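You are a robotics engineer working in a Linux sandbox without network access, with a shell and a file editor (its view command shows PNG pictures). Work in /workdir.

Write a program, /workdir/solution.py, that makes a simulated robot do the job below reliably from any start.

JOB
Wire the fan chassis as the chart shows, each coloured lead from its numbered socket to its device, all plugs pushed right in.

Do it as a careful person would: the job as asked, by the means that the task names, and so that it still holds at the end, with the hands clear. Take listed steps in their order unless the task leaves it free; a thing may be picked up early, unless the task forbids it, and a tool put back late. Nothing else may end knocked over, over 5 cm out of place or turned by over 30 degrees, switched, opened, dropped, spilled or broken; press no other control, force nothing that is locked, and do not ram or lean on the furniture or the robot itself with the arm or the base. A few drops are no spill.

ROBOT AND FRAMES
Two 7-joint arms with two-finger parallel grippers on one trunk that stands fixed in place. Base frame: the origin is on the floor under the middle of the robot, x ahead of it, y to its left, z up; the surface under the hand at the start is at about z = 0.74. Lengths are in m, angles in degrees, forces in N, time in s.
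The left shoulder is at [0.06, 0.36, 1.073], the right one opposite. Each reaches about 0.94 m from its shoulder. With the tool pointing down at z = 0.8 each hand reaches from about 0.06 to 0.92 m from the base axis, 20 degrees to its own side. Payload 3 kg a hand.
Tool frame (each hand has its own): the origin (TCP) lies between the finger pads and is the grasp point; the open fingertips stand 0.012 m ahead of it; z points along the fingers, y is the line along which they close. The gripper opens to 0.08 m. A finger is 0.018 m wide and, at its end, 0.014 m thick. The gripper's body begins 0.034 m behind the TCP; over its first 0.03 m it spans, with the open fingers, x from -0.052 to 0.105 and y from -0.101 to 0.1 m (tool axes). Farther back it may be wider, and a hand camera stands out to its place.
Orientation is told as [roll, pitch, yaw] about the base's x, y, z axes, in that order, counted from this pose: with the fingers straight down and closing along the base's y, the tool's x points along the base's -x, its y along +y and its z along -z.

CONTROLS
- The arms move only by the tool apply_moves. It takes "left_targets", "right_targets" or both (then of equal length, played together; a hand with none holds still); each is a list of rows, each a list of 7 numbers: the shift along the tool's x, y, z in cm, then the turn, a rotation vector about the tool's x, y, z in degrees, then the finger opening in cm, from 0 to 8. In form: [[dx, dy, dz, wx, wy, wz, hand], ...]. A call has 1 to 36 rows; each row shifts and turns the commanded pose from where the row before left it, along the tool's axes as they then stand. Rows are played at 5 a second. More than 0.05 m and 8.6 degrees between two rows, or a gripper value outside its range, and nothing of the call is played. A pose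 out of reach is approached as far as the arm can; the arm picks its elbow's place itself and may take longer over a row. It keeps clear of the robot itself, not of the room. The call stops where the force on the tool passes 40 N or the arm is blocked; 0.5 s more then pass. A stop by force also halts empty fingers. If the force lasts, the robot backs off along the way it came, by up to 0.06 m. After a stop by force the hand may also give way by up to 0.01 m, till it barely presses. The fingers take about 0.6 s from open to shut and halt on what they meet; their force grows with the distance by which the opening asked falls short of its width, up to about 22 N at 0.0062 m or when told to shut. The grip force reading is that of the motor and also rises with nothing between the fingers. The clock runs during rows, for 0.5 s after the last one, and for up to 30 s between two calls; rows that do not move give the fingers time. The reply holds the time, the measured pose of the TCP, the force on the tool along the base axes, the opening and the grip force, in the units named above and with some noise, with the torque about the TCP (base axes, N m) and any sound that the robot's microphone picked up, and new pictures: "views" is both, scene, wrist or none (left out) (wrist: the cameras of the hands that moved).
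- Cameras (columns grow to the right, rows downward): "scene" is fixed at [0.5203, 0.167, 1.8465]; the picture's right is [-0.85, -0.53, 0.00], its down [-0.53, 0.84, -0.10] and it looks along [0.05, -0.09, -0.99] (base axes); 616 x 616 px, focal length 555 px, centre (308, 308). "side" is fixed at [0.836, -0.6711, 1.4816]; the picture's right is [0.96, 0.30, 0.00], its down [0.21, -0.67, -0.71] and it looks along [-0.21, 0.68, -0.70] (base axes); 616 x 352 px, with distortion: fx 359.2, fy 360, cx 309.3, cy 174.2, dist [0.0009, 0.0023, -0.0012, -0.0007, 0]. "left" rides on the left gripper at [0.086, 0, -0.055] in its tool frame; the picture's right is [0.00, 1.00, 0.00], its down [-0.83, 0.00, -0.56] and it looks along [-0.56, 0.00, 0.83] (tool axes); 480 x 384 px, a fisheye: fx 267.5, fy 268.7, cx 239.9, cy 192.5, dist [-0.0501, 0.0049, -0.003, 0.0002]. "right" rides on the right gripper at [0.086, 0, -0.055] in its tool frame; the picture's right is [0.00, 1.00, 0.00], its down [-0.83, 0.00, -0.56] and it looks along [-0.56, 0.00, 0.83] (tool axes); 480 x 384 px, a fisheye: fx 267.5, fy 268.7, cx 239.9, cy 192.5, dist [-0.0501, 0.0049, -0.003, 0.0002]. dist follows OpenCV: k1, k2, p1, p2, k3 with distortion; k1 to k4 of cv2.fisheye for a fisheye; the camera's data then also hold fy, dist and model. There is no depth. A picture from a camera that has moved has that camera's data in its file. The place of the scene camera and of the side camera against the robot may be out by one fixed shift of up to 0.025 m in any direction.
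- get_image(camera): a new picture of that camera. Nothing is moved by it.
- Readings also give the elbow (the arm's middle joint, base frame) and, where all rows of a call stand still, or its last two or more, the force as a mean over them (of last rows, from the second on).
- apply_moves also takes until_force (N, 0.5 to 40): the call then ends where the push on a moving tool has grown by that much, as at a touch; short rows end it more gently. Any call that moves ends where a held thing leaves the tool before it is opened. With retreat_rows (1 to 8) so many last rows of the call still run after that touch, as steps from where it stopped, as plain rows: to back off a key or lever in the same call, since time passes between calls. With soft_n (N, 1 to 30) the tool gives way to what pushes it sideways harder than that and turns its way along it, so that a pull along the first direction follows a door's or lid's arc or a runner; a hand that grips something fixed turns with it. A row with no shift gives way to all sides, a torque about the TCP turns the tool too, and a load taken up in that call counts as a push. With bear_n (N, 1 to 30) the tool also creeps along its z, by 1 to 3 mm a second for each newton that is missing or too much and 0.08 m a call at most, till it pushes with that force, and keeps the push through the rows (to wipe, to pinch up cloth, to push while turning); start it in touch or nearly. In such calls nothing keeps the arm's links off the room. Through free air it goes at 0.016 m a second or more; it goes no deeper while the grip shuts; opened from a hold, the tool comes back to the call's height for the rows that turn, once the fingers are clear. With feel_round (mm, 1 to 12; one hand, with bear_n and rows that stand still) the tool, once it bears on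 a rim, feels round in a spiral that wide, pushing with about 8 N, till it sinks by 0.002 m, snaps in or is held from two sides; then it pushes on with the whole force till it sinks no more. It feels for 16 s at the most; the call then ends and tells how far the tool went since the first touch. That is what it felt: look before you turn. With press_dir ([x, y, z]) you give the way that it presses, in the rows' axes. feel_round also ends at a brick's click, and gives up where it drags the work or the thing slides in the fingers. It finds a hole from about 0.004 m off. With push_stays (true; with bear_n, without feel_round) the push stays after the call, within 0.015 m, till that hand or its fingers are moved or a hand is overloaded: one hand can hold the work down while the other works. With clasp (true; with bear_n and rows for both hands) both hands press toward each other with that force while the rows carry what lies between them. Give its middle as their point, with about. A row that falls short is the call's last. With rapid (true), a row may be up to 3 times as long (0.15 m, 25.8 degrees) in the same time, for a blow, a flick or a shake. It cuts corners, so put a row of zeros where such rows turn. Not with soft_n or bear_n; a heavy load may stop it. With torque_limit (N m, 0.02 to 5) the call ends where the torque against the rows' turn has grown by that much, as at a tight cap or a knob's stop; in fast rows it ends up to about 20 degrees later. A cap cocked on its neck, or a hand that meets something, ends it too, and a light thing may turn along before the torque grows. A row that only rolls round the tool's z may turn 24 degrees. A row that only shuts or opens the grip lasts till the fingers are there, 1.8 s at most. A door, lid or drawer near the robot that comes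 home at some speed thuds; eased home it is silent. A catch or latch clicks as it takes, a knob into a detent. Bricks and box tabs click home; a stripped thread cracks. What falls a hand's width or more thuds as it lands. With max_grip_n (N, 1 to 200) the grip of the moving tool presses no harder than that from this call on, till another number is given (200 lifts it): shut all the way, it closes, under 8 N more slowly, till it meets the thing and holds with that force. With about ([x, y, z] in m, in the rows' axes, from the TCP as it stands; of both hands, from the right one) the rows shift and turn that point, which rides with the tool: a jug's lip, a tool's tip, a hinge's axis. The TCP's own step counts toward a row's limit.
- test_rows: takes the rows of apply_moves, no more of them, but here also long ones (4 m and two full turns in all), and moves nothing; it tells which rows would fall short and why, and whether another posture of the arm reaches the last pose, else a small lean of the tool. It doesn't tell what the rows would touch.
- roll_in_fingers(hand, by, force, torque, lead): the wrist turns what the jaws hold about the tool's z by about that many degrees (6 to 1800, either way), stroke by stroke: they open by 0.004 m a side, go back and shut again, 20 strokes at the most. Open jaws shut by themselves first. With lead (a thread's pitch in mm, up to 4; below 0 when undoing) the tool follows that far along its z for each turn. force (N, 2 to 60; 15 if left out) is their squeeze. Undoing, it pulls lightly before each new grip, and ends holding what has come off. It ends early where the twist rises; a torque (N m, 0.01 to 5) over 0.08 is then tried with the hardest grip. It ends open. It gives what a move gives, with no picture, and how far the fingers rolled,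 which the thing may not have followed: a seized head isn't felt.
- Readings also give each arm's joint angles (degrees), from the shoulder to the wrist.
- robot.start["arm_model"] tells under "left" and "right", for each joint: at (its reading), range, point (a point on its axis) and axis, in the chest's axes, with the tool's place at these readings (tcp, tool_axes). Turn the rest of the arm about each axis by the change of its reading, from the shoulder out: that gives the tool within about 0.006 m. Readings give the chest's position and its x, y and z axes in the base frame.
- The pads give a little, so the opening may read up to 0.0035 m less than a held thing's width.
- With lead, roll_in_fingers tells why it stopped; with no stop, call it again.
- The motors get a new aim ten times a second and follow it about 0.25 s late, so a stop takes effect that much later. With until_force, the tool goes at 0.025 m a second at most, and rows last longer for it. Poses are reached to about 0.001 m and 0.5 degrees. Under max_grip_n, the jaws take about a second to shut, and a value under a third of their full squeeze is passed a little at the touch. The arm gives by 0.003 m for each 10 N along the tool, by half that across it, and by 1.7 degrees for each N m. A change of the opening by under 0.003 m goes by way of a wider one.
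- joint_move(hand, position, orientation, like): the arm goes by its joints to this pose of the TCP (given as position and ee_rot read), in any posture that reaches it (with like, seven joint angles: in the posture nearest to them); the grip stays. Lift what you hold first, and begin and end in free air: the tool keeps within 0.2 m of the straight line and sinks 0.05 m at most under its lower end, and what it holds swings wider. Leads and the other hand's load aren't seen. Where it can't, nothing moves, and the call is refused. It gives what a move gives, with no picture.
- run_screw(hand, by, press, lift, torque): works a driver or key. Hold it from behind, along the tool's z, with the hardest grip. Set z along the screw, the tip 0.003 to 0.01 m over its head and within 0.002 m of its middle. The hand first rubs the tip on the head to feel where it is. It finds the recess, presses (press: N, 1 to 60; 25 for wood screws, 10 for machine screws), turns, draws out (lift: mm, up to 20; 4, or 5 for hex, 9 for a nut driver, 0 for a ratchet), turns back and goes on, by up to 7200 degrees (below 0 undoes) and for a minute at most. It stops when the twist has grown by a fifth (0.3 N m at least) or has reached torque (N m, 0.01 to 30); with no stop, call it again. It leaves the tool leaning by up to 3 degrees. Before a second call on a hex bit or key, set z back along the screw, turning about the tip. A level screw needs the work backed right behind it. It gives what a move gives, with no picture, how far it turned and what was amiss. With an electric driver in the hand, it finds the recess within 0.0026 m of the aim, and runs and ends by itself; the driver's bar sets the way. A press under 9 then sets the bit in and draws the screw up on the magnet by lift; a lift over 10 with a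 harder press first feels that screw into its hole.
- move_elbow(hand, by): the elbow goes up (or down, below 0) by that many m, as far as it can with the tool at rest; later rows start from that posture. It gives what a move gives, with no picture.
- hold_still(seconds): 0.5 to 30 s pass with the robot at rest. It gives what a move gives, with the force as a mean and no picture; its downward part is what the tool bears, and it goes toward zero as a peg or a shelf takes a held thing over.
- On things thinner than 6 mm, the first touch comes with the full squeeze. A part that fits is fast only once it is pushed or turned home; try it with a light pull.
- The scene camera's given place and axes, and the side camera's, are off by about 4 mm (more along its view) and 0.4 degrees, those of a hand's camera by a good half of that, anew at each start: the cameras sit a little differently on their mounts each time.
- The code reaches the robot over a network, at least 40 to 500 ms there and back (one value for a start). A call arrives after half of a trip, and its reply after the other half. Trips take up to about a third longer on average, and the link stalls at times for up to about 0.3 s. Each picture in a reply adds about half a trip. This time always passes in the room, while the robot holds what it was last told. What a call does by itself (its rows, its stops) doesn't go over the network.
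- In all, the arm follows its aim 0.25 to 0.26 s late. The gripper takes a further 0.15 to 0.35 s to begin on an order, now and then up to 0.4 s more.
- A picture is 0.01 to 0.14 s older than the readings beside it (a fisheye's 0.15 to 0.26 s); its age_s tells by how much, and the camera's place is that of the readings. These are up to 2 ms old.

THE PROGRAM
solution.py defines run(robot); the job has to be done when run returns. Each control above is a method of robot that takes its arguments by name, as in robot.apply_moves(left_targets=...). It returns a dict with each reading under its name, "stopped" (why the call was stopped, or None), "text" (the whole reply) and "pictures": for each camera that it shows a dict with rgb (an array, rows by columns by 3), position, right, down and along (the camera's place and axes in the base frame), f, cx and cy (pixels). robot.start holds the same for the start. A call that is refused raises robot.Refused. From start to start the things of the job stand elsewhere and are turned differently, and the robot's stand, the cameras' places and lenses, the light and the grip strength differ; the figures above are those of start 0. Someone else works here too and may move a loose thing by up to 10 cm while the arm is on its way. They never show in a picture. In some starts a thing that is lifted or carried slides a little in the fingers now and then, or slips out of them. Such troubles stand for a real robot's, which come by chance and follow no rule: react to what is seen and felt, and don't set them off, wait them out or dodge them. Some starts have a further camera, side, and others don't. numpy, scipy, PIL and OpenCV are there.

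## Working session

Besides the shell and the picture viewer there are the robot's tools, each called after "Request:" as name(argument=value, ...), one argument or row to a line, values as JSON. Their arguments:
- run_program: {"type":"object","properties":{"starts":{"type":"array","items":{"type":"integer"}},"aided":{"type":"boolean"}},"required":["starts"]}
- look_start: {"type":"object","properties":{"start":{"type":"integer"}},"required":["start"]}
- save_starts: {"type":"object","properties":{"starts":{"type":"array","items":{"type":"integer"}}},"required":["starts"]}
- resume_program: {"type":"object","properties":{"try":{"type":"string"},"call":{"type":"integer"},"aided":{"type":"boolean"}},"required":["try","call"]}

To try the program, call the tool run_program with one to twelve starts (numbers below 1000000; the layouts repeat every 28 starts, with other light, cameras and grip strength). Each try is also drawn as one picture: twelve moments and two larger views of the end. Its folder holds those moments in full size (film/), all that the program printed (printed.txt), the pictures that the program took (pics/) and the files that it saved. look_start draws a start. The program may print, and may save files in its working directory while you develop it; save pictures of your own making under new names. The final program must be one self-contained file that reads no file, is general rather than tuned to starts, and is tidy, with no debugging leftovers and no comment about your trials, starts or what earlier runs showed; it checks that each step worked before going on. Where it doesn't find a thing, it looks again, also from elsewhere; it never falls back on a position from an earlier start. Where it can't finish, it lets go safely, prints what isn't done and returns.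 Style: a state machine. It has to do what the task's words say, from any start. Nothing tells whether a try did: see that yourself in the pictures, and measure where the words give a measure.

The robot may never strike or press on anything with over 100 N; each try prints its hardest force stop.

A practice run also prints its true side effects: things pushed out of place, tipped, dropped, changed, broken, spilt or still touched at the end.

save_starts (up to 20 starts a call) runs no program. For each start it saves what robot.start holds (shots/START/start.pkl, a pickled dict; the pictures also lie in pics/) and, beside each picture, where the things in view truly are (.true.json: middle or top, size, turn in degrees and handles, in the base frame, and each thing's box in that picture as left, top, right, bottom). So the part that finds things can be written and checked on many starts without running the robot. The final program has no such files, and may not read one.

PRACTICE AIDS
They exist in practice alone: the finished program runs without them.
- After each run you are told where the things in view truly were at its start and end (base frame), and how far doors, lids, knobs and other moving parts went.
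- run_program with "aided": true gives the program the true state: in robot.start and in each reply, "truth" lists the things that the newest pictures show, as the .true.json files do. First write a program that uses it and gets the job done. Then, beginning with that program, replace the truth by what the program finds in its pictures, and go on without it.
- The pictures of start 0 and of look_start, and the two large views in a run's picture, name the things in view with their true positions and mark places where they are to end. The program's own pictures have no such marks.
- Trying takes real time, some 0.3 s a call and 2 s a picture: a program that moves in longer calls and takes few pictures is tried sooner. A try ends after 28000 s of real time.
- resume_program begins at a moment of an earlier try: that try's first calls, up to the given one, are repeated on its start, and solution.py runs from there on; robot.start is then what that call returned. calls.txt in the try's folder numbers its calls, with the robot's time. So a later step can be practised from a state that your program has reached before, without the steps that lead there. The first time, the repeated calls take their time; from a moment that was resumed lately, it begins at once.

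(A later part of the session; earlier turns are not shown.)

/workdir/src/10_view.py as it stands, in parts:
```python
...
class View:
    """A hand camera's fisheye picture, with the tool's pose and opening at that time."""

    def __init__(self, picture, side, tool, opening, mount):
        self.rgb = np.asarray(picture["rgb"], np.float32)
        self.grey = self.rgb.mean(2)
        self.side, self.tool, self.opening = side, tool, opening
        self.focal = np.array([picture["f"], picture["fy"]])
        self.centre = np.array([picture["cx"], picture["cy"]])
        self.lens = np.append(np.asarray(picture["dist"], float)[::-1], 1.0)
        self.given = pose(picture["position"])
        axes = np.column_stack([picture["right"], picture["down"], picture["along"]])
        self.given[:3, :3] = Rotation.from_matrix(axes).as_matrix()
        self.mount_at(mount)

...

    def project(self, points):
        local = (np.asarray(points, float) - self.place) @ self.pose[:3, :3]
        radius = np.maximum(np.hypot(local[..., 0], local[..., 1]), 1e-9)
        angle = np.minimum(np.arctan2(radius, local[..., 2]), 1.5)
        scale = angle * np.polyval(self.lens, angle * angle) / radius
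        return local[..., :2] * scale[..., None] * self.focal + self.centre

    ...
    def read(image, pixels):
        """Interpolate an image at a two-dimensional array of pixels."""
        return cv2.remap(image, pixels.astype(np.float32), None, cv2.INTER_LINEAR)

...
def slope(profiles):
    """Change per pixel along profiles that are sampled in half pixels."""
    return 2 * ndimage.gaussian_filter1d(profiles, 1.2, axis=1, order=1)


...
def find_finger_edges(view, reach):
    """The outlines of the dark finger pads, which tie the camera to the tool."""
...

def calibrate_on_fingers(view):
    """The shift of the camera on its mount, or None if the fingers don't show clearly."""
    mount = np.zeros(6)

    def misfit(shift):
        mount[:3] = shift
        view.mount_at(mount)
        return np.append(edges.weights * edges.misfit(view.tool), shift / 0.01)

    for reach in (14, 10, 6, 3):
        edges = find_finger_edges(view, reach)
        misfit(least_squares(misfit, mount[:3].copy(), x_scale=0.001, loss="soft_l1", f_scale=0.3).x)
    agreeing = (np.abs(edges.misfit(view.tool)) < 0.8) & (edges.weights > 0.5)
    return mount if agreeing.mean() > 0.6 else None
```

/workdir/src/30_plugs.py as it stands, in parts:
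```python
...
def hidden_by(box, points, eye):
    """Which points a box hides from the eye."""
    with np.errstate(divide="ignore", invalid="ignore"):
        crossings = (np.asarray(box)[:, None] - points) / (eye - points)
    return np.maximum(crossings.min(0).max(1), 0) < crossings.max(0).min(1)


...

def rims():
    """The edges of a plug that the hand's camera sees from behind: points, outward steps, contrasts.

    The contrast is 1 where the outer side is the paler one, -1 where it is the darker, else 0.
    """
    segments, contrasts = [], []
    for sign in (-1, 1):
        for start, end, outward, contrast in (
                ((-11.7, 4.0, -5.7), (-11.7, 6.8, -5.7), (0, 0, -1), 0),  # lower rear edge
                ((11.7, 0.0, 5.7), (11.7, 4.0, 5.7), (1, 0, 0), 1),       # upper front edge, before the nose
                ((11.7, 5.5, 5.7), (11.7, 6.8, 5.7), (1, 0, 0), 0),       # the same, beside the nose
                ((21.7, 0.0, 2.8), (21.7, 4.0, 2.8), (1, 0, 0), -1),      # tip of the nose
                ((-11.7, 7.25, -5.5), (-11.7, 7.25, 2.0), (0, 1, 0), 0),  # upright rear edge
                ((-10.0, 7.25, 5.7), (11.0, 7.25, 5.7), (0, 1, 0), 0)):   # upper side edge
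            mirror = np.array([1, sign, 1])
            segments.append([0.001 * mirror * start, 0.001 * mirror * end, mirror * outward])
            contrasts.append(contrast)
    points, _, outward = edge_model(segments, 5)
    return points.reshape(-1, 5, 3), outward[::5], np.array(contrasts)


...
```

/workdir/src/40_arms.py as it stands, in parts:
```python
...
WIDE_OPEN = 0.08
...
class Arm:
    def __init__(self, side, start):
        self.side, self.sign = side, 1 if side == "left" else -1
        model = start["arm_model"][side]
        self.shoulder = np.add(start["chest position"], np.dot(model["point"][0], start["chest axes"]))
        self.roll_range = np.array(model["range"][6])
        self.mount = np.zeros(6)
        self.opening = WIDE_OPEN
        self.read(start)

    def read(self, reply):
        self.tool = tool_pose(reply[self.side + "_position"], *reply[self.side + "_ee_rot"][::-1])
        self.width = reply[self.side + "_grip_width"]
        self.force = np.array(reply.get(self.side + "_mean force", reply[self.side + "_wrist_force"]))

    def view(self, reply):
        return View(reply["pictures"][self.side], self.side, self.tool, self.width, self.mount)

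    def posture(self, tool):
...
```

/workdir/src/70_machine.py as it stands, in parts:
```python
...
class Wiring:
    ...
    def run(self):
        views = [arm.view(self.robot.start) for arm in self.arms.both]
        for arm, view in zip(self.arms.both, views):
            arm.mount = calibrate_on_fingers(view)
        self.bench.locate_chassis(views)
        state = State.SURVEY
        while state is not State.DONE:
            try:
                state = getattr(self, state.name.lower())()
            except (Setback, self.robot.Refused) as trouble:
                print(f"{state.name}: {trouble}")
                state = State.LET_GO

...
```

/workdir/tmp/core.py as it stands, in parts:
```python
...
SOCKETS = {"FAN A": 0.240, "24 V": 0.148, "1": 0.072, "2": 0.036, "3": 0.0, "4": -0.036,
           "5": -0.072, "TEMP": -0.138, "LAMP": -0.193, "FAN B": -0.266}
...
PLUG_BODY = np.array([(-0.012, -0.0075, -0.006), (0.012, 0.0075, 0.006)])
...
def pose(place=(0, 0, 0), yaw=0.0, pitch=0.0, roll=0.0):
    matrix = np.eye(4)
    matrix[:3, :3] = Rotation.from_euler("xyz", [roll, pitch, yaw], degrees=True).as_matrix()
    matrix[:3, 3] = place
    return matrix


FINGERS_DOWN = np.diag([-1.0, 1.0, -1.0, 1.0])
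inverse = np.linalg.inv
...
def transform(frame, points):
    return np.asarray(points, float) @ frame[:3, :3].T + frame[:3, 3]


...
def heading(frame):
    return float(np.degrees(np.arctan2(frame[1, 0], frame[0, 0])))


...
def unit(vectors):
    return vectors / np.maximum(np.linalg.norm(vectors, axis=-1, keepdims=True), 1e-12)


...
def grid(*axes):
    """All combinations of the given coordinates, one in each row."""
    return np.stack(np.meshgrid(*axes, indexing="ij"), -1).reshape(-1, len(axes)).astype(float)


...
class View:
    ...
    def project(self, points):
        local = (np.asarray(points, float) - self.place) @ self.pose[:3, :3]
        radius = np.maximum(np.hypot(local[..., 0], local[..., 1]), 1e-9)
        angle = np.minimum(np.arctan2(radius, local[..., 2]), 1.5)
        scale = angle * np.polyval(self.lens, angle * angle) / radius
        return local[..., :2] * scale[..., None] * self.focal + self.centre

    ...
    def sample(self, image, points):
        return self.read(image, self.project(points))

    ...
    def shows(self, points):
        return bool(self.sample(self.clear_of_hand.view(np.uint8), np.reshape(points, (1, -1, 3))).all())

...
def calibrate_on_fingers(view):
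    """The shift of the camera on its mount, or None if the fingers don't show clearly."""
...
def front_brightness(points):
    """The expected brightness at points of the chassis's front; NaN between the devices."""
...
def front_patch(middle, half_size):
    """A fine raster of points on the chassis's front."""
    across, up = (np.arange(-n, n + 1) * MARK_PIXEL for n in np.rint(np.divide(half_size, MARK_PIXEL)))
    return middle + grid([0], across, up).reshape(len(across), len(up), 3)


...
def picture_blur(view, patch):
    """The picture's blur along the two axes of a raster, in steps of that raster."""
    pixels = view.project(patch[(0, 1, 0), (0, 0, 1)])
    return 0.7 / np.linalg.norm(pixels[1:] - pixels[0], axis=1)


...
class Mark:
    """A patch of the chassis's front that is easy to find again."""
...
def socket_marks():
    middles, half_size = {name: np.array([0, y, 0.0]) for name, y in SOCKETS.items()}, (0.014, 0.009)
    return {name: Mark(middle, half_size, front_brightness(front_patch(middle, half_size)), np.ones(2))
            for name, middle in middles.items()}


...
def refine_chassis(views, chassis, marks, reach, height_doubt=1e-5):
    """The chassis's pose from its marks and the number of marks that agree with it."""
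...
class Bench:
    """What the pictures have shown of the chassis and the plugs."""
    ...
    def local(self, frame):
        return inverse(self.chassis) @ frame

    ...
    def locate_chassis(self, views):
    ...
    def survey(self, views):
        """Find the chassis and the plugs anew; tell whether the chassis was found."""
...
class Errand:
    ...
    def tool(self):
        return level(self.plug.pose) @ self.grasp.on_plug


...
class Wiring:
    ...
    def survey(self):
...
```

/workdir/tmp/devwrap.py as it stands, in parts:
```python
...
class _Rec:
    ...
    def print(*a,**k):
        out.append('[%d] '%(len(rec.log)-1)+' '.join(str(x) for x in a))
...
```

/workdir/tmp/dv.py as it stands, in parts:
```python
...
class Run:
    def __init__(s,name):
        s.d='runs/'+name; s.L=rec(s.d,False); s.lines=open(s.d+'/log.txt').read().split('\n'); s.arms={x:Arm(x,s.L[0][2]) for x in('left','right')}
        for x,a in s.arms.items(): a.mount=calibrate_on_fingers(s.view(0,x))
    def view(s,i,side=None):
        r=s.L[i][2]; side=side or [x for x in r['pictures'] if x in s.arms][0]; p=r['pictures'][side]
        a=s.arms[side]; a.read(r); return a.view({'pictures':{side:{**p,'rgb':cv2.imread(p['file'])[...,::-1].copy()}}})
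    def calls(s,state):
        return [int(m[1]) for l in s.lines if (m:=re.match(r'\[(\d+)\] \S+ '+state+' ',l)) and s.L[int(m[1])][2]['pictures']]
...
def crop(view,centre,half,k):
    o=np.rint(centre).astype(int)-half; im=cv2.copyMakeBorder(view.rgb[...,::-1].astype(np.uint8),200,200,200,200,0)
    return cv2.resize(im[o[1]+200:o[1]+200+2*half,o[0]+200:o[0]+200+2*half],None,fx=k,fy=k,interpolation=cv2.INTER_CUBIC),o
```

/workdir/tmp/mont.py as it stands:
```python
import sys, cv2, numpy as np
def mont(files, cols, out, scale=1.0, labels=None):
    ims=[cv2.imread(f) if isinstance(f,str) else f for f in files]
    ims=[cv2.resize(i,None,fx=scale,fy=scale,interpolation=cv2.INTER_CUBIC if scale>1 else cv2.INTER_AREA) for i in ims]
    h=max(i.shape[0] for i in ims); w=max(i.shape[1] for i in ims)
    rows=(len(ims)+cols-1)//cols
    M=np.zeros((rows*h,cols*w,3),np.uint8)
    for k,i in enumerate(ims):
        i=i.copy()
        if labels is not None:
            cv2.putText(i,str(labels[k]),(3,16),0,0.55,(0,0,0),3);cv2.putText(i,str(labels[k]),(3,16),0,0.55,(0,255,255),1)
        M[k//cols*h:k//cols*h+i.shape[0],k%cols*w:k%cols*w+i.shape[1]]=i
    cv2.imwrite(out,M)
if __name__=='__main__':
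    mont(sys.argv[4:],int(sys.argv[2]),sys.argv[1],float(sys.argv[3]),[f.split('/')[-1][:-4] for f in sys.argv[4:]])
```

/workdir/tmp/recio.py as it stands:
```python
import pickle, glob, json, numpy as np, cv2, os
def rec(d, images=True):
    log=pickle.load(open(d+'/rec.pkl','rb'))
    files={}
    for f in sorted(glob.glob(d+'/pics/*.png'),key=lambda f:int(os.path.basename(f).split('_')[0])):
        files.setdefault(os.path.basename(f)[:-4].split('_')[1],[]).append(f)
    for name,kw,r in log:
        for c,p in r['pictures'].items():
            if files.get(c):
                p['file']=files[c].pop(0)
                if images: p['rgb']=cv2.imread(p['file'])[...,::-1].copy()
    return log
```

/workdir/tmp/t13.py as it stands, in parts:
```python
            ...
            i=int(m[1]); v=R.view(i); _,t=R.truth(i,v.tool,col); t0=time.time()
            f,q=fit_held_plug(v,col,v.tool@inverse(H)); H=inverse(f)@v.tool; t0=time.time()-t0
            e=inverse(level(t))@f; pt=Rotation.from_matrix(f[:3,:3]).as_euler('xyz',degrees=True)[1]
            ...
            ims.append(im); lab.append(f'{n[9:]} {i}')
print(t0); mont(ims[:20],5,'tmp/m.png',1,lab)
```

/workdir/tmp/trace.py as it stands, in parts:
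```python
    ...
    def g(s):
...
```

```bash
cd /workdir && cat > tmp/t14.py <<'E'
from dv import *
np.set_printoptions(precision=2)
R=Run('012_start0')
for i in sorted(R.calls('take')+R.calls('carry')+R.calls('approach')+R.calls('survey')[:3])[:26]:
    v=R.view(i); g=inverse(v.tool)@v.given; m=calibrate_on_fingers(v)
    print(i,v.side,'%.0f'%heading(v.tool@FINGERS_DOWN),1000*g[:3,3],Rotation.from_matrix(g[:3,:3]).as_euler('xyz',degrees=True),'%.1f'%(1000*v.opening),m is not None and 1000*(inverse(v.tool)@v.pose)[:3,3])
R=Run('012_start16'); ims=[]
for i in (149,150,189,33): v=R.view(i); ims.append(crop(v,v.project(v.tool[:3,3])-(0,30),90,2)[0])
mont(ims,4,'tmp/m.png')
E
python3 tmp/t14.py
```

```text
1 right 9 [ 85.53   0.04 -53.6 ] [-34.2   -0.05  89.89] 80.0 [ 85.41  -2.64 -54.52]
3 left 73 [ 85.92   0.42 -55.33] [-34.17   0.01  89.87] 50.0 [ 86.72   1.95 -52.6 ]
7 left 73 [ 85.66   0.41 -54.8 ] [-34.18  -0.02  89.91] 14.3 [ 86.6    2.01 -52.58]
8 left 10 [ 86.3    0.1  -55.25] [-34.22  -0.04  89.89] 14.3 [ 86.79   2.03 -52.47]
17 right 10 [ 85.47  -0.   -53.4 ] [-34.19   0.01  89.93] 80.0 [ 85.4   -2.64 -54.54]
19 left -94 [ 85.63  -0.37 -54.74] [-34.26  -0.03  89.98] 49.8 [ 86.62   2.18 -52.28]
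23 left -95 [ 85.59  -0.94 -54.72] [-34.19   0.06  89.89] 14.3 [ 86.72   1.94 -52.56]
24 left 9 [ 86.1    0.23 -54.36] [-34.26   0.02  89.93] 14.3 [ 86.79   2.05 -52.48]
29 right 9 [ 85.51   0.02 -53.45] [-34.2   -0.01  89.91] 80.0 [ 85.41  -2.65 -54.54]
31 left 83 [ 85.58   0.59 -54.89] [-34.18   0.03  89.91] 50.0 [ 86.81   1.98 -52.7 ]
37 left 111 [ 85.4    0.55 -55.  ] [-34.17   0.05  89.93] 50.1 [ 86.8    1.99 -52.67]
43 left 65 [ 85.79   0.53 -54.97] [-34.22   0.05  89.89] 49.9 [ 86.65   1.92 -52.43]
47 left 51 [ 85.49   0.8  -55.  ] [-34.23  -0.01  89.9 ] 14.6 [ 87.35   2.05 -53.01]
48 left 10 [ 86.28   0.09 -54.82] [-34.17  -0.04  89.93] 14.6 [ 87.27   2.12 -53.06]
55 left -107 [ 85.27  -0.51 -54.72] [-34.26   0.01  89.95] 49.1 [ 86.37   2.07 -52.11]
61 left 75 [ 85.78   0.6  -54.95] [-34.18   0.02  89.97] 49.8 [ 86.96   2.1  -52.76]
65 left 76 [ 85.7    0.96 -54.7 ] [-34.22  -0.03  89.96] 14.7 [ 87.65   2.14 -53.23]
66 left 10 [ 86.     0.06 -55.2 ] [-34.18   0.05  89.94] 14.7 [ 87.67   2.06 -53.3 ]
74 left -96 [ 85.65  -0.75 -54.88] [-34.21   0.04  89.9 ] 49.3 [ 86.55   1.96 -52.36]
78 left -96 [ 85.51  -0.78 -54.61] [-34.26  -0.04  89.91] 14.2 [ 86.77   2.06 -52.45]
79 left 9 [ 86.2    0.02 -55.02] [-34.26  -0.03  89.92] 14.2 [ 86.76   2.07 -52.41]
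90 left -55 [ 85.98  -0.38 -54.95] [-34.21   0.03  89.93] 50.2 [ 86.99   2.04 -52.71]
94 left -55 [ 85.7   -0.39 -54.96] [-34.2   -0.01  89.92] 14.1 [ 86.38   2.06 -52.29]
95 left 9 [ 86.25  -0.15 -54.8 ] [-34.21   0.02  89.91] 14.1 [ 86.35   2.   -52.24]
106 left -35 [ 85.92  -0.32 -54.64] [-34.19   0.04  89.9 ] 50.0 [ 86.76   1.96 -52.62]
110 left -35 [ 86.06  -0.62 -54.76] [-34.27   0.01  89.91] 14.7 [ 87.62   2.04 -53.13]
```

View /workdir/tmp/m.png

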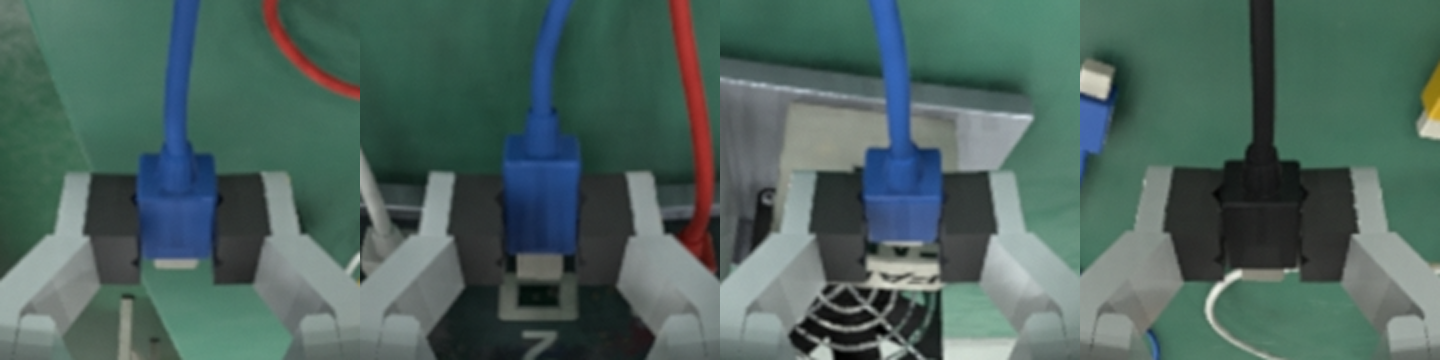

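```bash
cd /workdir && python3 - <<'E'
p='src/10_view.py'; s=open(p).read()
a=s.index('    def __init__(self, picture'); b=s.index('    def project(')
s=s[:a]+'''    def __init__(self, picture, tool, opening, mount):
        self.rgb = np.asarray(picture["rgb"], np.float32)
        self.grey = self.rgb.mean(2)
        self.tool, self.opening = tool, opening
        self.focal = np.array([picture["f"], picture["fy"]])
        self.centre = np.array([picture["cx"], picture["cy"]])
        self.lens = np.append(np.asarray(picture["dist"], float)[::-1], 1.0)
        self.mount_at(mount)

    def mount_at(self, mount):
        """Set the camera's pose in the tool's frame."""
        self.mount, self.pose = mount, self.tool @ mount
        self.place = self.pose[:3, 3]

'''+s[b:]
a=s.index('def calibrate_on_fingers')
s=s[:a]+'''def calibrate_on_fingers(view):
    """Correct where a view's camera sits on the hand; tell whether the fingers showed clearly enough."""
    given, shift = view.mount, np.zeros(3)

    def misfit(shift):
        view.mount_at(given @ pose(shift))
        return np.append(edges.weights * edges.misfit(view.tool), shift / 0.01)

    for reach in (14, 10, 6, 3):
        edges = find_finger_edges(view, reach)
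        shift = least_squares(misfit, shift, x_scale=0.001, loss="soft_l1", f_scale=0.3).x
        view.mount_at(given @ pose(shift))
    clear = np.mean((np.abs(edges.misfit(view.tool)) < 0.8) & (edges.weights > 0.5)) > 0.6
    if not clear:
        view.mount_at(given)
    return clear


'''
open(p,'w').write(s)

p='src/40_arms.py'; s=open(p).read()
s=s.replace('''        self.mount = np.zeros(6)
        self.opening = WIDE_OPEN
        self.read(start)
''','''        self.opening = WIDE_OPEN
        self.read(start)
        picture = start["pictures"][side]
        camera = pose(picture["position"])
        axes = np.column_stack([picture["right"], picture["down"], picture["along"]])
        camera[:3, :3] = Rotation.from_matrix(axes).as_matrix()
        self.mount, self.calibrations = inverse(self.tool) @ camera, []
''').replace('''        return View(reply["pictures"][self.side], self.side, self.tool, self.width, self.mount)
''','''        """The hand camera's picture; each one with wide open fingers refines the camera's place."""
        view = View(reply["pictures"][self.side], self.tool, self.width, self.mount)
        if self.opening == WIDE_OPEN and len(self.calibrations) < 4 and calibrate_on_fingers(view):
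            self.calibrations.append(view.mount)
            self.mount = np.mean(self.calibrations, 0)
        return view
''')
open(p,'w').write(s)
p='src/70_machine.py'; s=open(p).read()
s=s.replace('''        views = [arm.view(self.robot.start) for arm in self.arms.both]
        for arm, view in zip(self.arms.both, views):
            arm.mount = calibrate_on_fingers(view)
        self.bench.locate_chassis(views)
''','''        self.bench.locate_chassis([arm.view(self.robot.start) for arm in self.arms.both])
''')
open(p,'w').write(s)

p='src/30_plugs.py'; s=open(p).read()
a=s.index('def rims():')
s=s[:a]+'''# The edges of a held plug's left half that the hand's camera sees: start and end in mm, the way
# outward, and whether the outer side is the paler (1) or the darker one (-1).
RIMS = {"lower rear": ((-11.6, 4.0, -5.6), (-11.6, 6.8, -5.6), (0, 0, -1), 0),
        "upper rear": ((-11.6, 4.0, 5.6), (-11.6, 6.8, 5.6), (0, 0, 1), 0),
        "upright rear": ((-11.6, 7.2, -5.5), (-11.6, 7.2, 2.0), (0, 1, 0), 0),
        "upper side": ((-10.0, 7.2, 5.6), (11.0, 7.2, 5.6), (0, 1, 0), 0),
        "shoulder": ((11.6, 5.5, 5.6), (11.6, 6.8, 5.6), (0, 0, 1), 0),
        "nose root": ((11.6, 0.0, 5.6), (11.6, 4.0, 5.6), (0, 0, 1), 1),
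        "nose tip": ((21.7, 0.0, 2.8), (21.7, 4.0, 2.8), (0, 0, 1), -1)}


def rim_strength(view, frame, rim, mirror, offsets):
    """A rim's middle, its normal in the picture, and how much of an edge shows at offsets along that."""
    start, end, outward, contrast = RIMS[rim]
    points = 0.001 * np.linspace(start, end, 7)[1:-1] * (1, mirror, 1)
    pixels = view.project(transform(frame, points))
    normal = unit(pixels[-1] - pixels[0])[::-1] * (1, -1)
    beyond = view.project(transform(frame, points[2] + np.multiply(outward, (1e-4, 1e-4 * mirror, 1e-4))))
    normal *= np.sign((beyond - pixels[2]) @ normal)
    profile = view.read(view.rgb, pixels[:, None] + offsets[:, None] * normal).mean(0, keepdims=True)
    change = np.maximum(contrast * slope(profile.min(2)), 0) if contrast else np.sqrt((slope(profile) ** 2).mean(2))
    if rim == "upper rear":
        change = 2 * ndimage.gaussian_filter1d(change, 2.5)
    return points[2], normal, change[0] / (change[0] + 8)


def fit_held_plug(view, colour, guess, pitch_doubt):
    """Fit a plug that is flat between the pads, where it can only slide and pivot.

    Returns its pose and the share of its edges that the picture confirms.
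    """
    offsets = np.arange(-26, 26.1, 0.5)
    doubt = np.array([0.002, 0.0004, 0.0007, pitch_doubt])
    widest = np.array([0.007, 0.0006, 0.005, 10.0])

    def placed(change):
        return guess @ pose(change[:3], pitch=change[3])

    def improve(change, span):
        frame = placed(change)
        fine, coarse = np.linspace(-span, span, 21), np.linspace(-span, span, 3)
        steps = grid(fine, coarse, fine, fine[::2])
        nose_hidden = hidden_by(PLUG_BODY, np.array([(0.021, 0, 0.003)]), transform(inverse(frame), view.place))[0]
        nudged = [frame] + [placed(change + nudge) for nudge in np.diag(widest / 100)]
        support = []
        for rim, mirror in itertools.product(RIMS, (-1, 1)):
            if "nose" in rim and nose_hidden or rim == "nose root" and colour == "white":
                rim = "shoulder"
            middle, normal, strength = rim_strength(view, frame, rim, mirror, offsets)
            seen = view.project([transform(each, middle) for each in nudged]) @ normal
            support.append(np.interp(100 * steps @ (seen[1:] - seen[0]), offsets, strength))
        changes = change + steps * widest
        scores = np.sum(support, 0) - 0.25 * np.log1p((changes / doubt) ** 2).sum(1)
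        best = int(np.argmax(scores))
        return scores[best], changes[best], np.mean(np.array(support)[:, best] > 0.3)

    rough = [improve(np.array([0, 0, 0, pitch]), 1.0)[1] for pitch in (-20, 0, 20)]
    _, change, share = max((improve(change, 0.25) for change in rough), key=lambda fit: fit[0])
    return placed(change), float(share)


'''
open(p,'w').write(s)

p='tmp/dv.py'; s=open(p).read()
s=s.replace("        for x,a in s.arms.items(): a.mount=calibrate_on_fingers(s.view(0,x))\n","        for x,a in s.arms.items():\n            for i in [0]+s.calls('survey')[:3]: s.view(i,x)\n            a.opening=0\n").replace("a.read(r); return a.view({'pictures':{side:{**p,'rgb':cv2.imread(p['file'])[...,::-1].copy()}}})","a.read(r); v=a.view({'pictures':{side:{**p,'rgb':cv2.imread(p['file'])[...,::-1].copy()}}}); v.side=side; return v")
open(p,'w').write(s)
p='tmp/t13.py'; s=open(p).read()
s=s.replace("v.tool@inverse(H))","v.tool@inverse(H),2 if m[2]=='take' else 5)")
a=s.index("            s=''"); b=s.index("            im,o=")
s=s[:a]+'''            pe=pt-Rotation.from_matrix(t[:3,:3]).as_euler('xyz',degrees=True)[1]; ne=1000*(transform(f,(0.022,0,0))-transform(t,(0.022,0,0)))[2]
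            E.setdefault((m[2],col),[]).append([*1000*e[:3,3],pe,ne,10*q])
            if abs(pe)>3 or abs(ne)>1.5 or q<0.8: print(n[9:],i,m[2],col,g.pitch,1000*e[:3,3],'pitch %.1f err %.1f nose %.1f q %.2f'%(pt,pe,ne,q))
            else: continue
'''+s[b:]
s=s.replace("ims=[];","E={};ims=[];").replace("print(t0); mont(","for k in sorted(E): print(k,len(E[k]),np.mean(E[k],0),np.std(E[k],0))\nprint(t0); ims and mont(")
open(p,'w').write(s)
E
tmp/build.sh tmp/trace.py; python3 tmp/t13.py 012_start0 012_start16
```

```text
0 7 take blue 6 [ 1.9  0.6 -2. ] pitch -0.9 err -0.9 nose -1.7 q 1.00
0 167 take black 6 [ 0.8 -0.4 -1.8] pitch 1.2 err 0.2 nose -1.8 q 1.00
16 33 take black 0 [ 1.7  0.1 -2. ] pitch -1.0 err -1.0 nose -1.7 q 0.86
16 133 take blue 0 [ 2.5  0.3 -2.4] pitch -1.9 err -1.9 nose -1.6 q 1.00
16 134 carry blue 0 [ 1.9  0.1 -2.7] pitch -2.6 err -1.6 nose -2.1 q 1.00
16 164 carry blue 0 [ 1.3 -0.2 -2.5] pitch 0.6 err -2.4 nose -1.6 q 1.00
('carry', 'black') 5 [-0.3 -0.3 -0.4  0.1 -0.5  9.1] [1.7 0.4 0.9 1.2 0.5 0.5]
('carry', 'blue') 7 [ 0.4 -0.2 -1.  -1.  -0.6 10. ] [1.4 0.3 1.2 0.8 0.9 0. ]
('carry', 'red') 4 [ 0.5 -0.1 -0.5 -0.5 -0.3 10. ] [0.9 0.2 0.9 0.8 0.7 0. ]
('carry', 'white') 8 [-1.9  0.1  0.8  0.7  0.5 10. ] [1.3 0.3 0.8 0.8 0.5 0. ]
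('carry', 'yellow') 2 [-1.3 -0.1  0.5  1.   0.1 10. ] [1.1 0.1 1.2 1.5 0.6 0. ]
('take', 'black') 5 [-0.8 -0.2 -0.3  0.2 -0.3  9.1] [1.7 0.3 1.3 0.6 1.2 0.5]
('take', 'blue') 7 [ 0.9  0.1 -1.5 -0.8 -1.1 10. ] [1.1 0.4 0.8 1.  0.5 0. ]
('take', 'red') 4 [ 0.5 -0.1 -0.7 -0.6 -0.5 10. ] [1.2 0.3 0.6 0.9 0.3 0. ]
('take', 'white') 9 [-2.  -0.   0.4  0.4  0.3 10. ] [1.  0.3 0.7 0.6 0.5 0. ]
('take', 'yellow') 2 [-0.8  0.1  0.3  1.1 -0.1 10. ] [1.4 0.3 1.1 0.3 1.  0. ]
0.06827521324157715
```

```bash
cd /workdir && cp tmp/core.py tmp/core.bak && sed -i 's/profile = view.read(view.rgb, pixels\[:, None\]/profile = view.read(view.rgb**2\/160, pixels[:, None]/' tmp/core.py && python3 tmp/t13.py 012_start0 012_start16 | tail -11; cp tmp/core.bak tmp/core.py
cat > tmp/t15.py <<'E'
from dv import *
ims=[];lab=[]
for n in sys.argv[1:]:
    R=Run(n)
    for k,l in enumerate(R.lines):
        if 'TAKE:' in l or 'APPROACH:' in l:
            m=[m for x in R.lines[:k] if (m:=re.match(r'\[(\d+)\] \S+ approach ',x))][-1]; i=int(m[1]); print(n,m.string[:170],l)
            v=R.view(i); ims.append(v.rgb[...,::-1].astype(np.uint8)); lab.append(f'{n[9:]} {i}')
mont(ims[:9],3,'tmp/m.png',1,lab)
E
python3 tmp/t15.py 012_start0 012_start16; grep -E "push|[A-Z]{4}:" runs/012_start16/log.txt | cut -c1-150
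```

```text
('carry', 'black') 5 [-0.7 -0.3 -0.2  0.3 -0.3  8.6] [1.7 0.4 0.9 1.1 0.5 0. ]
('carry', 'blue') 7 [ 0.5 -0.1 -1.1 -1.1 -0.7  9.9] [1.2 0.2 1.  0.7 0.8 0.2]
('carry', 'red') 4 [ 0.2 -0.1 -0.4 -0.2 -0.3 10. ] [0.8 0.2 0.8 0.9 0.6 0. ]
('carry', 'white') 8 [-1.6  0.1  0.7  1.   0.3 10. ] [1.3 0.3 0.7 0.8 0.4 0. ]
('carry', 'yellow') 2 [-1.2 -0.1  0.5  1.5 -0.1 10. ] [1.2 0.1 1.2 1.  0.8 0. ]
('take', 'black') 5 [-1.  -0.3 -0.1  0.2 -0.2  8.3] [1.7 0.3 1.4 0.6 1.2 1.1]
('take', 'blue') 7 [ 0.8  0.1 -1.4 -1.  -1.  10. ] [1.2 0.4 0.8 0.9 0.5 0. ]
('take', 'red') 4 [ 0.1 -0.1 -0.6 -0.6 -0.4 10. ] [1.2 0.3 0.5 0.9 0.3 0. ]
('take', 'white') 9 [-1.8 -0.1  0.3  0.5  0.1  9.9] [1.  0.3 0.7 0.5 0.5 0.2]
('take', 'yellow') 2 [-0.8  0.1  0.3  1.1 -0.1  9.6] [1.4 0.3 1.1 0.3 1.  0.4]
0.1482226848602295
012_start0 [31] 83s(0.2) approach red 13,29,74->24 V left (6, 0, 0, 0.002, 0.0045) cost 0.8 z -0.6 [ 1.7 -0.5] err [-0.6  1.  -0.6] -0 tilt 90 [33] TAKE: the fingers came down on something
012_start0 [37] 100s(0.3) approach red 13,29,74->24 V left (6, 0, 15, 0.006, 0.0045) cost 2.9 z -2.1 [-0.7 -0.3] err [ 0.8  0.8 -2.1] 1 tilt 90 [39] TAKE: the fingers came down on something
012_start0 [55] 147s(0.2) approach blue 14,9,-117->2 left (6, 0, 0, 0.002, 0.0045) cost 0.8 z -1.7 [-3.  2.] err [ 2.4 -0.2 -2.7] -4 tilt 85 [57] TAKE: the fingers came down on something
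012_start16 [45] 104s(0.1) approach black 15,-3,99->5 right (6, 0, 0, 0.002, 0.0045) cost 0.3 z -0.9 [-0.6 -0.6] err [ 0.1  0.8 -0.9] 3 tilt 90 [45] APPROACH: the black plug isn't where it was seen
012_start16 [197] 446s(0.1) approach black 16,-3,96->5 right (6, 0, -15, 0.006, 0.0045) cost 2.5 z -0.6 [-2.1 -0.9] err [-1.1  0.8 -0.6] 1 tilt 90 [197] APPROACH: the black plug isn't where it was seen
[10] 23s(0.0) push w 14.5 hold [-9.3 -0.4 10.1] [ 0.  -5.8  0. ] F [-8. -2.  3.] at [ 4.1  0.6 -0.9] snap
[24] 55s(0.0) push w 14.2 hold [-11.8   0.4  12.2] [-0.2 -8.   0.1] F [-12.  -2.   1.] at [ 5.1 -0.3 -0.2] snap
[27] 61s(0.6) survey [0.7272 0.0521] 6.29 red:8,44,91(2.0) red:7,12,-88(1.9) blu:15,-29,-80(2.0) blu:18,2,78(1.9) yel:7,6,-97(1.9) yel:4,38,85(1.9) bl
[38] 87s(0.0) push w 14.7 hold [-4.1 -0.1  3.7] [ 0.  -0.3  0.4] F [-0.  0. -1.] at [-28.9   0.2  30.3]
[43] 98s(0.6) survey [0.7271 0.0523] 6.33 red:8,44,90(2.0) red:7,12,-88(1.9) blu:15,-29,-80(2.0) blu:18,2,78(1.8) yel:4,38,86(2.0) yel:7,6,-97(1.9) bl
[45] APPROACH: the black plug isn't where it was seen
[47] 109s(0.5) survey [0.7265 0.0527] 6.37 red:8,44,90(2.0) red:7,12,-89(2.0) blu:15,-29,-81(2.0) blu:18,2,78(1.8) yel:4,38,86(2.0) yel:7,6,-95(1.9) b
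[58] 132s(0.0) push w 14.4 hold [-6.2  0.2  7.6] [-0.  -6.5 -0. ] F [-0.  0. -1.] at [-29.9   1.6  30.6]
[63] 143s(0.6) survey [0.7274 0.0524] 6.33 red:8,44,90(2.0) red:7,12,-90(1.9) blu:15,-29,-80(2.0) blu:18,2,78(1.9) yel:4,38,84(1.9) yel:7,6,-96(1.9) b
[74] 166s(0.0) push w 14.5 hold [-4.7  0.1  5.4] [-0.  -8.   0.1] F [ 0. -1. -0.] at [-30.9   0.4  29. ]
[79] 178s(0.6) survey [0.7272 0.0524] 6.42 red:8,44,90(2.0) red:7,12,-92(1.9) blu:15,-29,-77(1.9) blu:18,2,79(1.9) yel:7,6,-97(1.9) yel:4,38,85(1.9) b
[88] 203s(0.0) push w 14.1 hold [-2.7  0.1 14.9] [ 0.5  1.  -0. ] F [ 1. -0. -1.] at [-2.8 -0.9 -0.2] snap
[91] 209s(0.5) survey [0.7272 0.0525] 6.41 red:8,44,90(2.0) red:13,13,-115(1.9) blu:15,-29,-77(1.9) blu:18,2,78(1.8) yel:12,6,84(1.9) bla:12,-35,-83(1
[100] 231s(0.0) push w 14.5 hold [-6.5 -0.3  8.6] [ 0.1 -2.8  0.1] F [-9. -2.  0.] at [ 2.3  0.8 -0.6] snap
[103] 236s(0.4) survey [0.7263 0.0528] 6.26 red:8,44,90(2.0) red:13,13,-116(1.8) blu:15,-29,-77(2.0) blu:18,2,76(1.7) bla:12,-35,-83(1.8) bla:16,-3,10
[112] 259s(0.0) push w 14.2 hold [0.6 0.1 9.8] [ 0.  -3.9 -0.2] F [ 0. -1. -3.] at [-1.1  0.1  0.9] snap
[115] 264s(0.4) survey [0.7264 0.0517] 6.38 red:11,32,81(2.0) blu:15,-29,-77(2.0) blu:18,2,79(1.8) bla:12,-35,-85(1.8) bla:16,-3,100(1.7) in 3:-1.3 TE
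[124] 285s(0.0) push w 14.5 hold [-3.   0.3  9.9] [ 0.1 -5.4 -0.4] F [ 1. -2. -0.] at [ 1.  -0.4 -0.8] snap
[127] 290s(0.4) survey [0.7268 0.0524] 6.36 blu:15,-29,-77(2.0) blu:18,2,78(1.8) bla:12,-35,-84(1.8) bla:16,-3,101(1.7) in 3:-0.8 TEMP:-2.4 LAMP:-4.5 
[138] 315s(0.0) push w 14.4 hold [2.6 0.  8. ] [-0.1  6.8 -0.8] F [ 0.  1. -0.] at [-28.3  -1.3  30.1]
[143] 327s(0.4) survey [0.7274 0.0526] 6.41 blu:12,40,81(2.0) blu:18,9,-104(1.8) bla:12,-35,-86(1.8) bla:16,-3,100(1.6) in 3:-0.2 TEMP:-1.6 LAMP:-3.7 
[154] 351s(0.0) push w 14.2 hold [ 4.1  0.2 11.3] [ 0.  19.   0.7] F [-7.  2.  4.] at [-5.5 -0.8  1.1]
[157] 357s(0.4) survey [0.7272 0.0524] 6.41 blu:14,29,89(1.9) bla:12,-35,-84(1.8) bla:16,-3,99(1.7) in 3:-0.4 TEMP:-1.9 LAMP:-4.0 4:-0.2 1:-2.1 24 V:-
[168] 381s(0.0) push w 14.2 hold [-0.2  0.4  8.3] [-0.2  4.3 -0.5] F [-0. -1. -1.] at [-29.8   1.1  30.5]
[173] 394s(0.4) survey [0.7277 0.0525] 6.34 blu:14,18,50(1.6) bla:12,-35,-85(1.8) bla:16,-3,101(1.7) in 3:0.1 TEMP:-1.5 LAMP:-3.7 4:0.3 1:-1.5 24 V:-0
[180] CARRY: the chassis isn't where it was seen
[183] 416s(0.3) survey [0.7274 0.0525] 6.29 blu:4,24,26(2.0) bla:12,-35,-83(1.8) bla:16,-3,101(1.7) in 3:-0.2 TEMP:-1.9 LAMP:-4.2 4:-0.0 1:-1.7 24 V:-
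[192] 435s(0.0) push w 14.5 hold [-2.1 -0.1 11.6] [ -0.3 -11.4  -0.1] F [-8.  2.  3.] at [ 2.1 -0.3  0.1] snap
[195] 441s(0.3) survey [0.7323 0.0535] 9.59 bla:15,-34,-85(1.9) bla:16,-3,96(1.8) in 3:4.8 TEMP:10.9 LAMP:11.9 4:7.0 1:-0.9 24 V:-4.4 2:2.3 FAN A:-6.5
[197] APPROACH: the black plug isn't where it was seen
[199] 450s(0.4) survey [0.73   0.0532] 10.73 bla:15,-34,-88(1.9) bla:16,-2,94(1.6) in 3:2.4 TEMP:11.3 LAMP:13.3 4:5.4 1:-4.7 24 V:-9.7 2:-0.8 FAN A:-1
```

View /workdir/tmp/m.png

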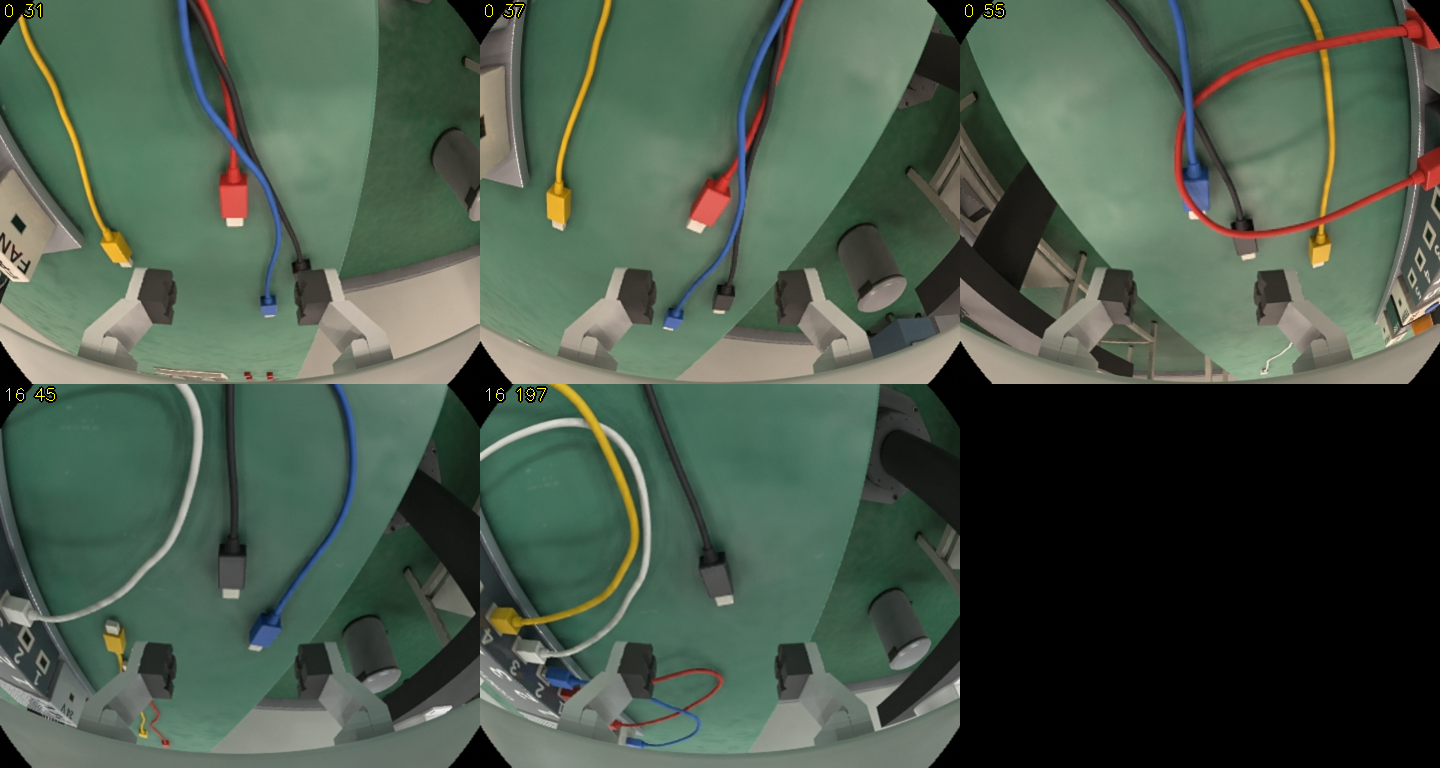

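```bash
cd /workdir && cat > tmp/t16.py <<'E'
from dv import *
np.set_printoptions(precision=2)
def ncc(m,view,chassis,reach=0.007):
    middle=transform(chassis,m.middle)
    if unit(middle-view.place)@chassis[:3,0]<0.4 or not view.shows([middle]): return '.'
    patch=transform(chassis,front_patch(m.middle,np.add(m.half_size,reach)))
    M=cv2.matchTemplate(ndimage.gaussian_filter(view.sample(view.grey,patch),m.blur),ndimage.gaussian_filter(m.template,picture_blur(view,patch)),cv2.TM_CCOEFF_NORMED)
    i,j=np.unravel_index(M.argmax(),M.shape); return '%d(%.1f,%.1f)'%(100*M.max(),(i-28)/4,(j-28)/4) if M.max()>0.75 else 'x'
for n in sys.argv[1:]:
    R=Run(n); b=Bench(); S=R.calls('survey'); vs=[R.view(S[0],s) for s in('left','right')]; b.survey(vs); C=b.chassis.copy()
    c2,k=refine_chassis(vs,C,socket_marks().values(),0.007,0.003); print(C[:3,3]*1000,heading(C),c2[:3,3]*1000,k)
    for i in S[-2:-1]:
        for s in('left','right'):
            v=R.view(i,s); print(i,s,*[ncc(m,v,C) for m in b.marks.values()])
    for i in R.calls('carry'):
        v=R.view(i); y=b.local(v.tool)[1,3]; name=min(SOCKETS,key=lambda k:abs(SOCKETS[k]-y)); mid=np.array([0,SOCKETS[name],0]); hs=(0.0072,0.0052)
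        print(i,name,'hole',ncc(Mark(mid,hs,front_brightness(front_patch(mid,hs)),np.ones(2)),v,C),'own',ncc(b.marks['over '+name],v,C),'|',*[ncc(m,v,C) for k,m in b.marks.items() if 'over' in k])
mont([R.view(S[-2],s).rgb[...,::-1].astype(np.uint8) for s in('left','right')],2,'tmp/m.png',1.5)
E
python3 tmp/t16.py 012_start0 012_start16
```

```text
[753.26 135.81 780.  ] 9.641305956595279 [754.5  135.77 778.39] 15
193 left 97(-0.5,-0.2) 95(-0.8,-1.0) . . 86(1.8,0.5) 98(-1.0,-0.2) 98(-0.8,0.2) 96(1.5,0.5) 98(1.8,0.5) . 99(-0.2,-0.5) x x 95(0.0,-0.2) x 95(0.0,0.0) 94(0.0,0.2) 98(0.0,0.0) x .
193 right 91(-2.5,-2.2) 86(-1.8,-2.5) 93(0.5,-0.2) 95(0.5,-0.5) 91(-0.2,0.0) . . 96(-0.2,0.0) 97(0.0,0.0) 98(-0.2,-0.2) 97(-0.5,-2.2) x x 95(-1.0,-1.2) x . . 98(-0.8,-0.8) 79(-0.5,-1.0) 98(-0.8,0.0)
8 FAN A hole 97(1.0,-0.5) own 96(0.5,-0.2) | 96(0.5,-0.2) 96(1.2,-0.2) 75(4.2,0.0) . . . . . . .
24 1 hole 89(1.0,0.8) own 94(2.5,0.5) | 88(-1.2,-0.2) 94(-0.2,0.5) 94(2.5,0.5) . 93(2.2,0.8) 97(0.5,-0.2) 98(0.8,-0.2) . . .
48 24 V hole 77(1.0,1.8) own 97(0.5,0.0) | 94(-0.2,0.2) 97(0.5,0.0) 93(2.8,0.8) 97(3.2,1.0) 97(3.2,0.8) . . . . .
66 3 hole 96(0.8,-0.5) own 94(1.5,0.5) | . 93(-2.0,-0.5) 95(1.2,0.5) . 94(1.5,0.5) . 92(-1.0,-1.0) 96(1.5,0.2) . .
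79 TEMP hole 98(1.2,-0.5) own 94(2.0,0.0) | . . . 81(2.2,-0.2) 92(2.0,0.0) 96(-0.2,-1.0) x 94(2.0,0.0) . 97(3.8,-0.2)
95 TEMP hole 98(1.0,0.2) own 94(1.8,1.0) | . . . 76(0.2,0.8) 93(0.8,1.0) 96(-1.0,-0.2) x 94(1.8,1.0) . 97(2.2,0.2)
122 TEMP hole 98(1.5,0.0) own 93(2.2,1.0) | . . . x 95(2.0,0.5) 95(0.0,-0.8) x 93(2.2,1.0) . 98(3.8,0.5)
138 TEMP hole 98(1.2,0.0) own 93(1.8,0.8) | . . . x 94(0.8,1.0) 96(-1.0,-0.2) 76(1.0,-0.2) 93(1.8,0.8) . 97(2.5,0.2)
154 TEMP hole 98(1.0,-0.2) own 94(1.8,0.5) | . . . 84(0.2,0.2) 93(0.8,0.5) 95(-1.0,-0.8) x 94(1.8,0.5) . 97(2.5,-0.2)
168 FAN B hole 85(0.8,0.8) own 96(1.0,-0.2) | . . . . . . . 96(0.0,-0.2) 95(0.5,-0.5) 96(1.0,-0.2)
184 FAN A hole 98(0.8,-0.2) own 96(0.2,0.0) | 96(0.2,0.0) 91(0.8,-0.2) 78(3.5,0.8) . . . . . . .
200 FAN B hole 98(0.8,-0.5) own 96(1.2,-0.2) | . . . . . . . 96(0.5,-0.2) 96(1.0,-0.5) 96(1.2,-0.2)
[726.31  52.46 780.  ] 6.310584462338876 [728.18  52.68 777.4 ] 13
195 left 96(0.2,-0.8) 88(0.0,-1.2) . x 94(3.5,1.5) 98(-0.5,-0.8) 98(-0.8,0.2) 96(3.5,-0.2) 96(3.5,0.2) . x x . x x x 92(2.0,-0.5) x x .
195 right 90(-5.2,0.0) 85(-5.5,-0.5) 98(-2.2,1.8) 96(-2.0,1.8) 95(-2.2,1.5) 92(-5.5,-0.2) . 93(-1.5,1.2) 98(-1.2,1.5) 98(-1.2,0.8) x x x x x x 96(-2.5,0.5) x x 98(-1.0,-0.2)
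8 3 hole 96(0.0,0.0) own . | . . . . . . . . . .
20 TEMP hole 91(0.2,0.8) own 94(1.0,1.0) | . . . 97(-1.8,1.2) 92(-1.5,0.8) 95(-4.5,-0.8) x 94(1.0,1.0) . 97(2.8,0.2)
34 FAN B hole 96(0.2,0.5) own . | . . . . . . . . . .
54 FAN B hole 93(0.5,1.2) own 95(0.2,1.5) | . . . . . . . 94(-1.0,1.0) 94(-0.5,1.0) 95(0.2,1.5)
70 FAN B hole 97(0.2,0.0) own 97(0.0,1.0) | . . . . . . . 93(-2.0,0.8) 93(-1.0,0.5) 97(0.0,1.0)
86 LAMP hole x own 91(1.0,1.8) | . . . . . 97(-6.0,0.0) 97(-5.5,0.2) . 91(1.0,1.8) 80(3.2,2.0)
98 4 hole 94(0.0,0.5) own . | . . . . . . . . . .
110 1 hole 95(0.2,0.5) own . | . . . . . . . . . .
122 24 V hole 95(0.5,0.2) own . | . . . . . . . . . .
134 FAN A hole 95(0.0,0.8) own . | . . . . . . . . . .
150 2 hole 93(0.0,0.2) own . | . . . . . . . . . .
164 FAN A hole 96(0.0,1.0) own . | . . . . . . . . . .
180 FAN A hole 95(0.0,0.8) own . | . . . . . . . . . .
190 FAN A hole 95(-0.2,0.2) own 96(0.0,-0.5) | 96(0.0,-0.5) 81(1.8,-0.8) 95(6.2,1.0) . . . . . . .
```

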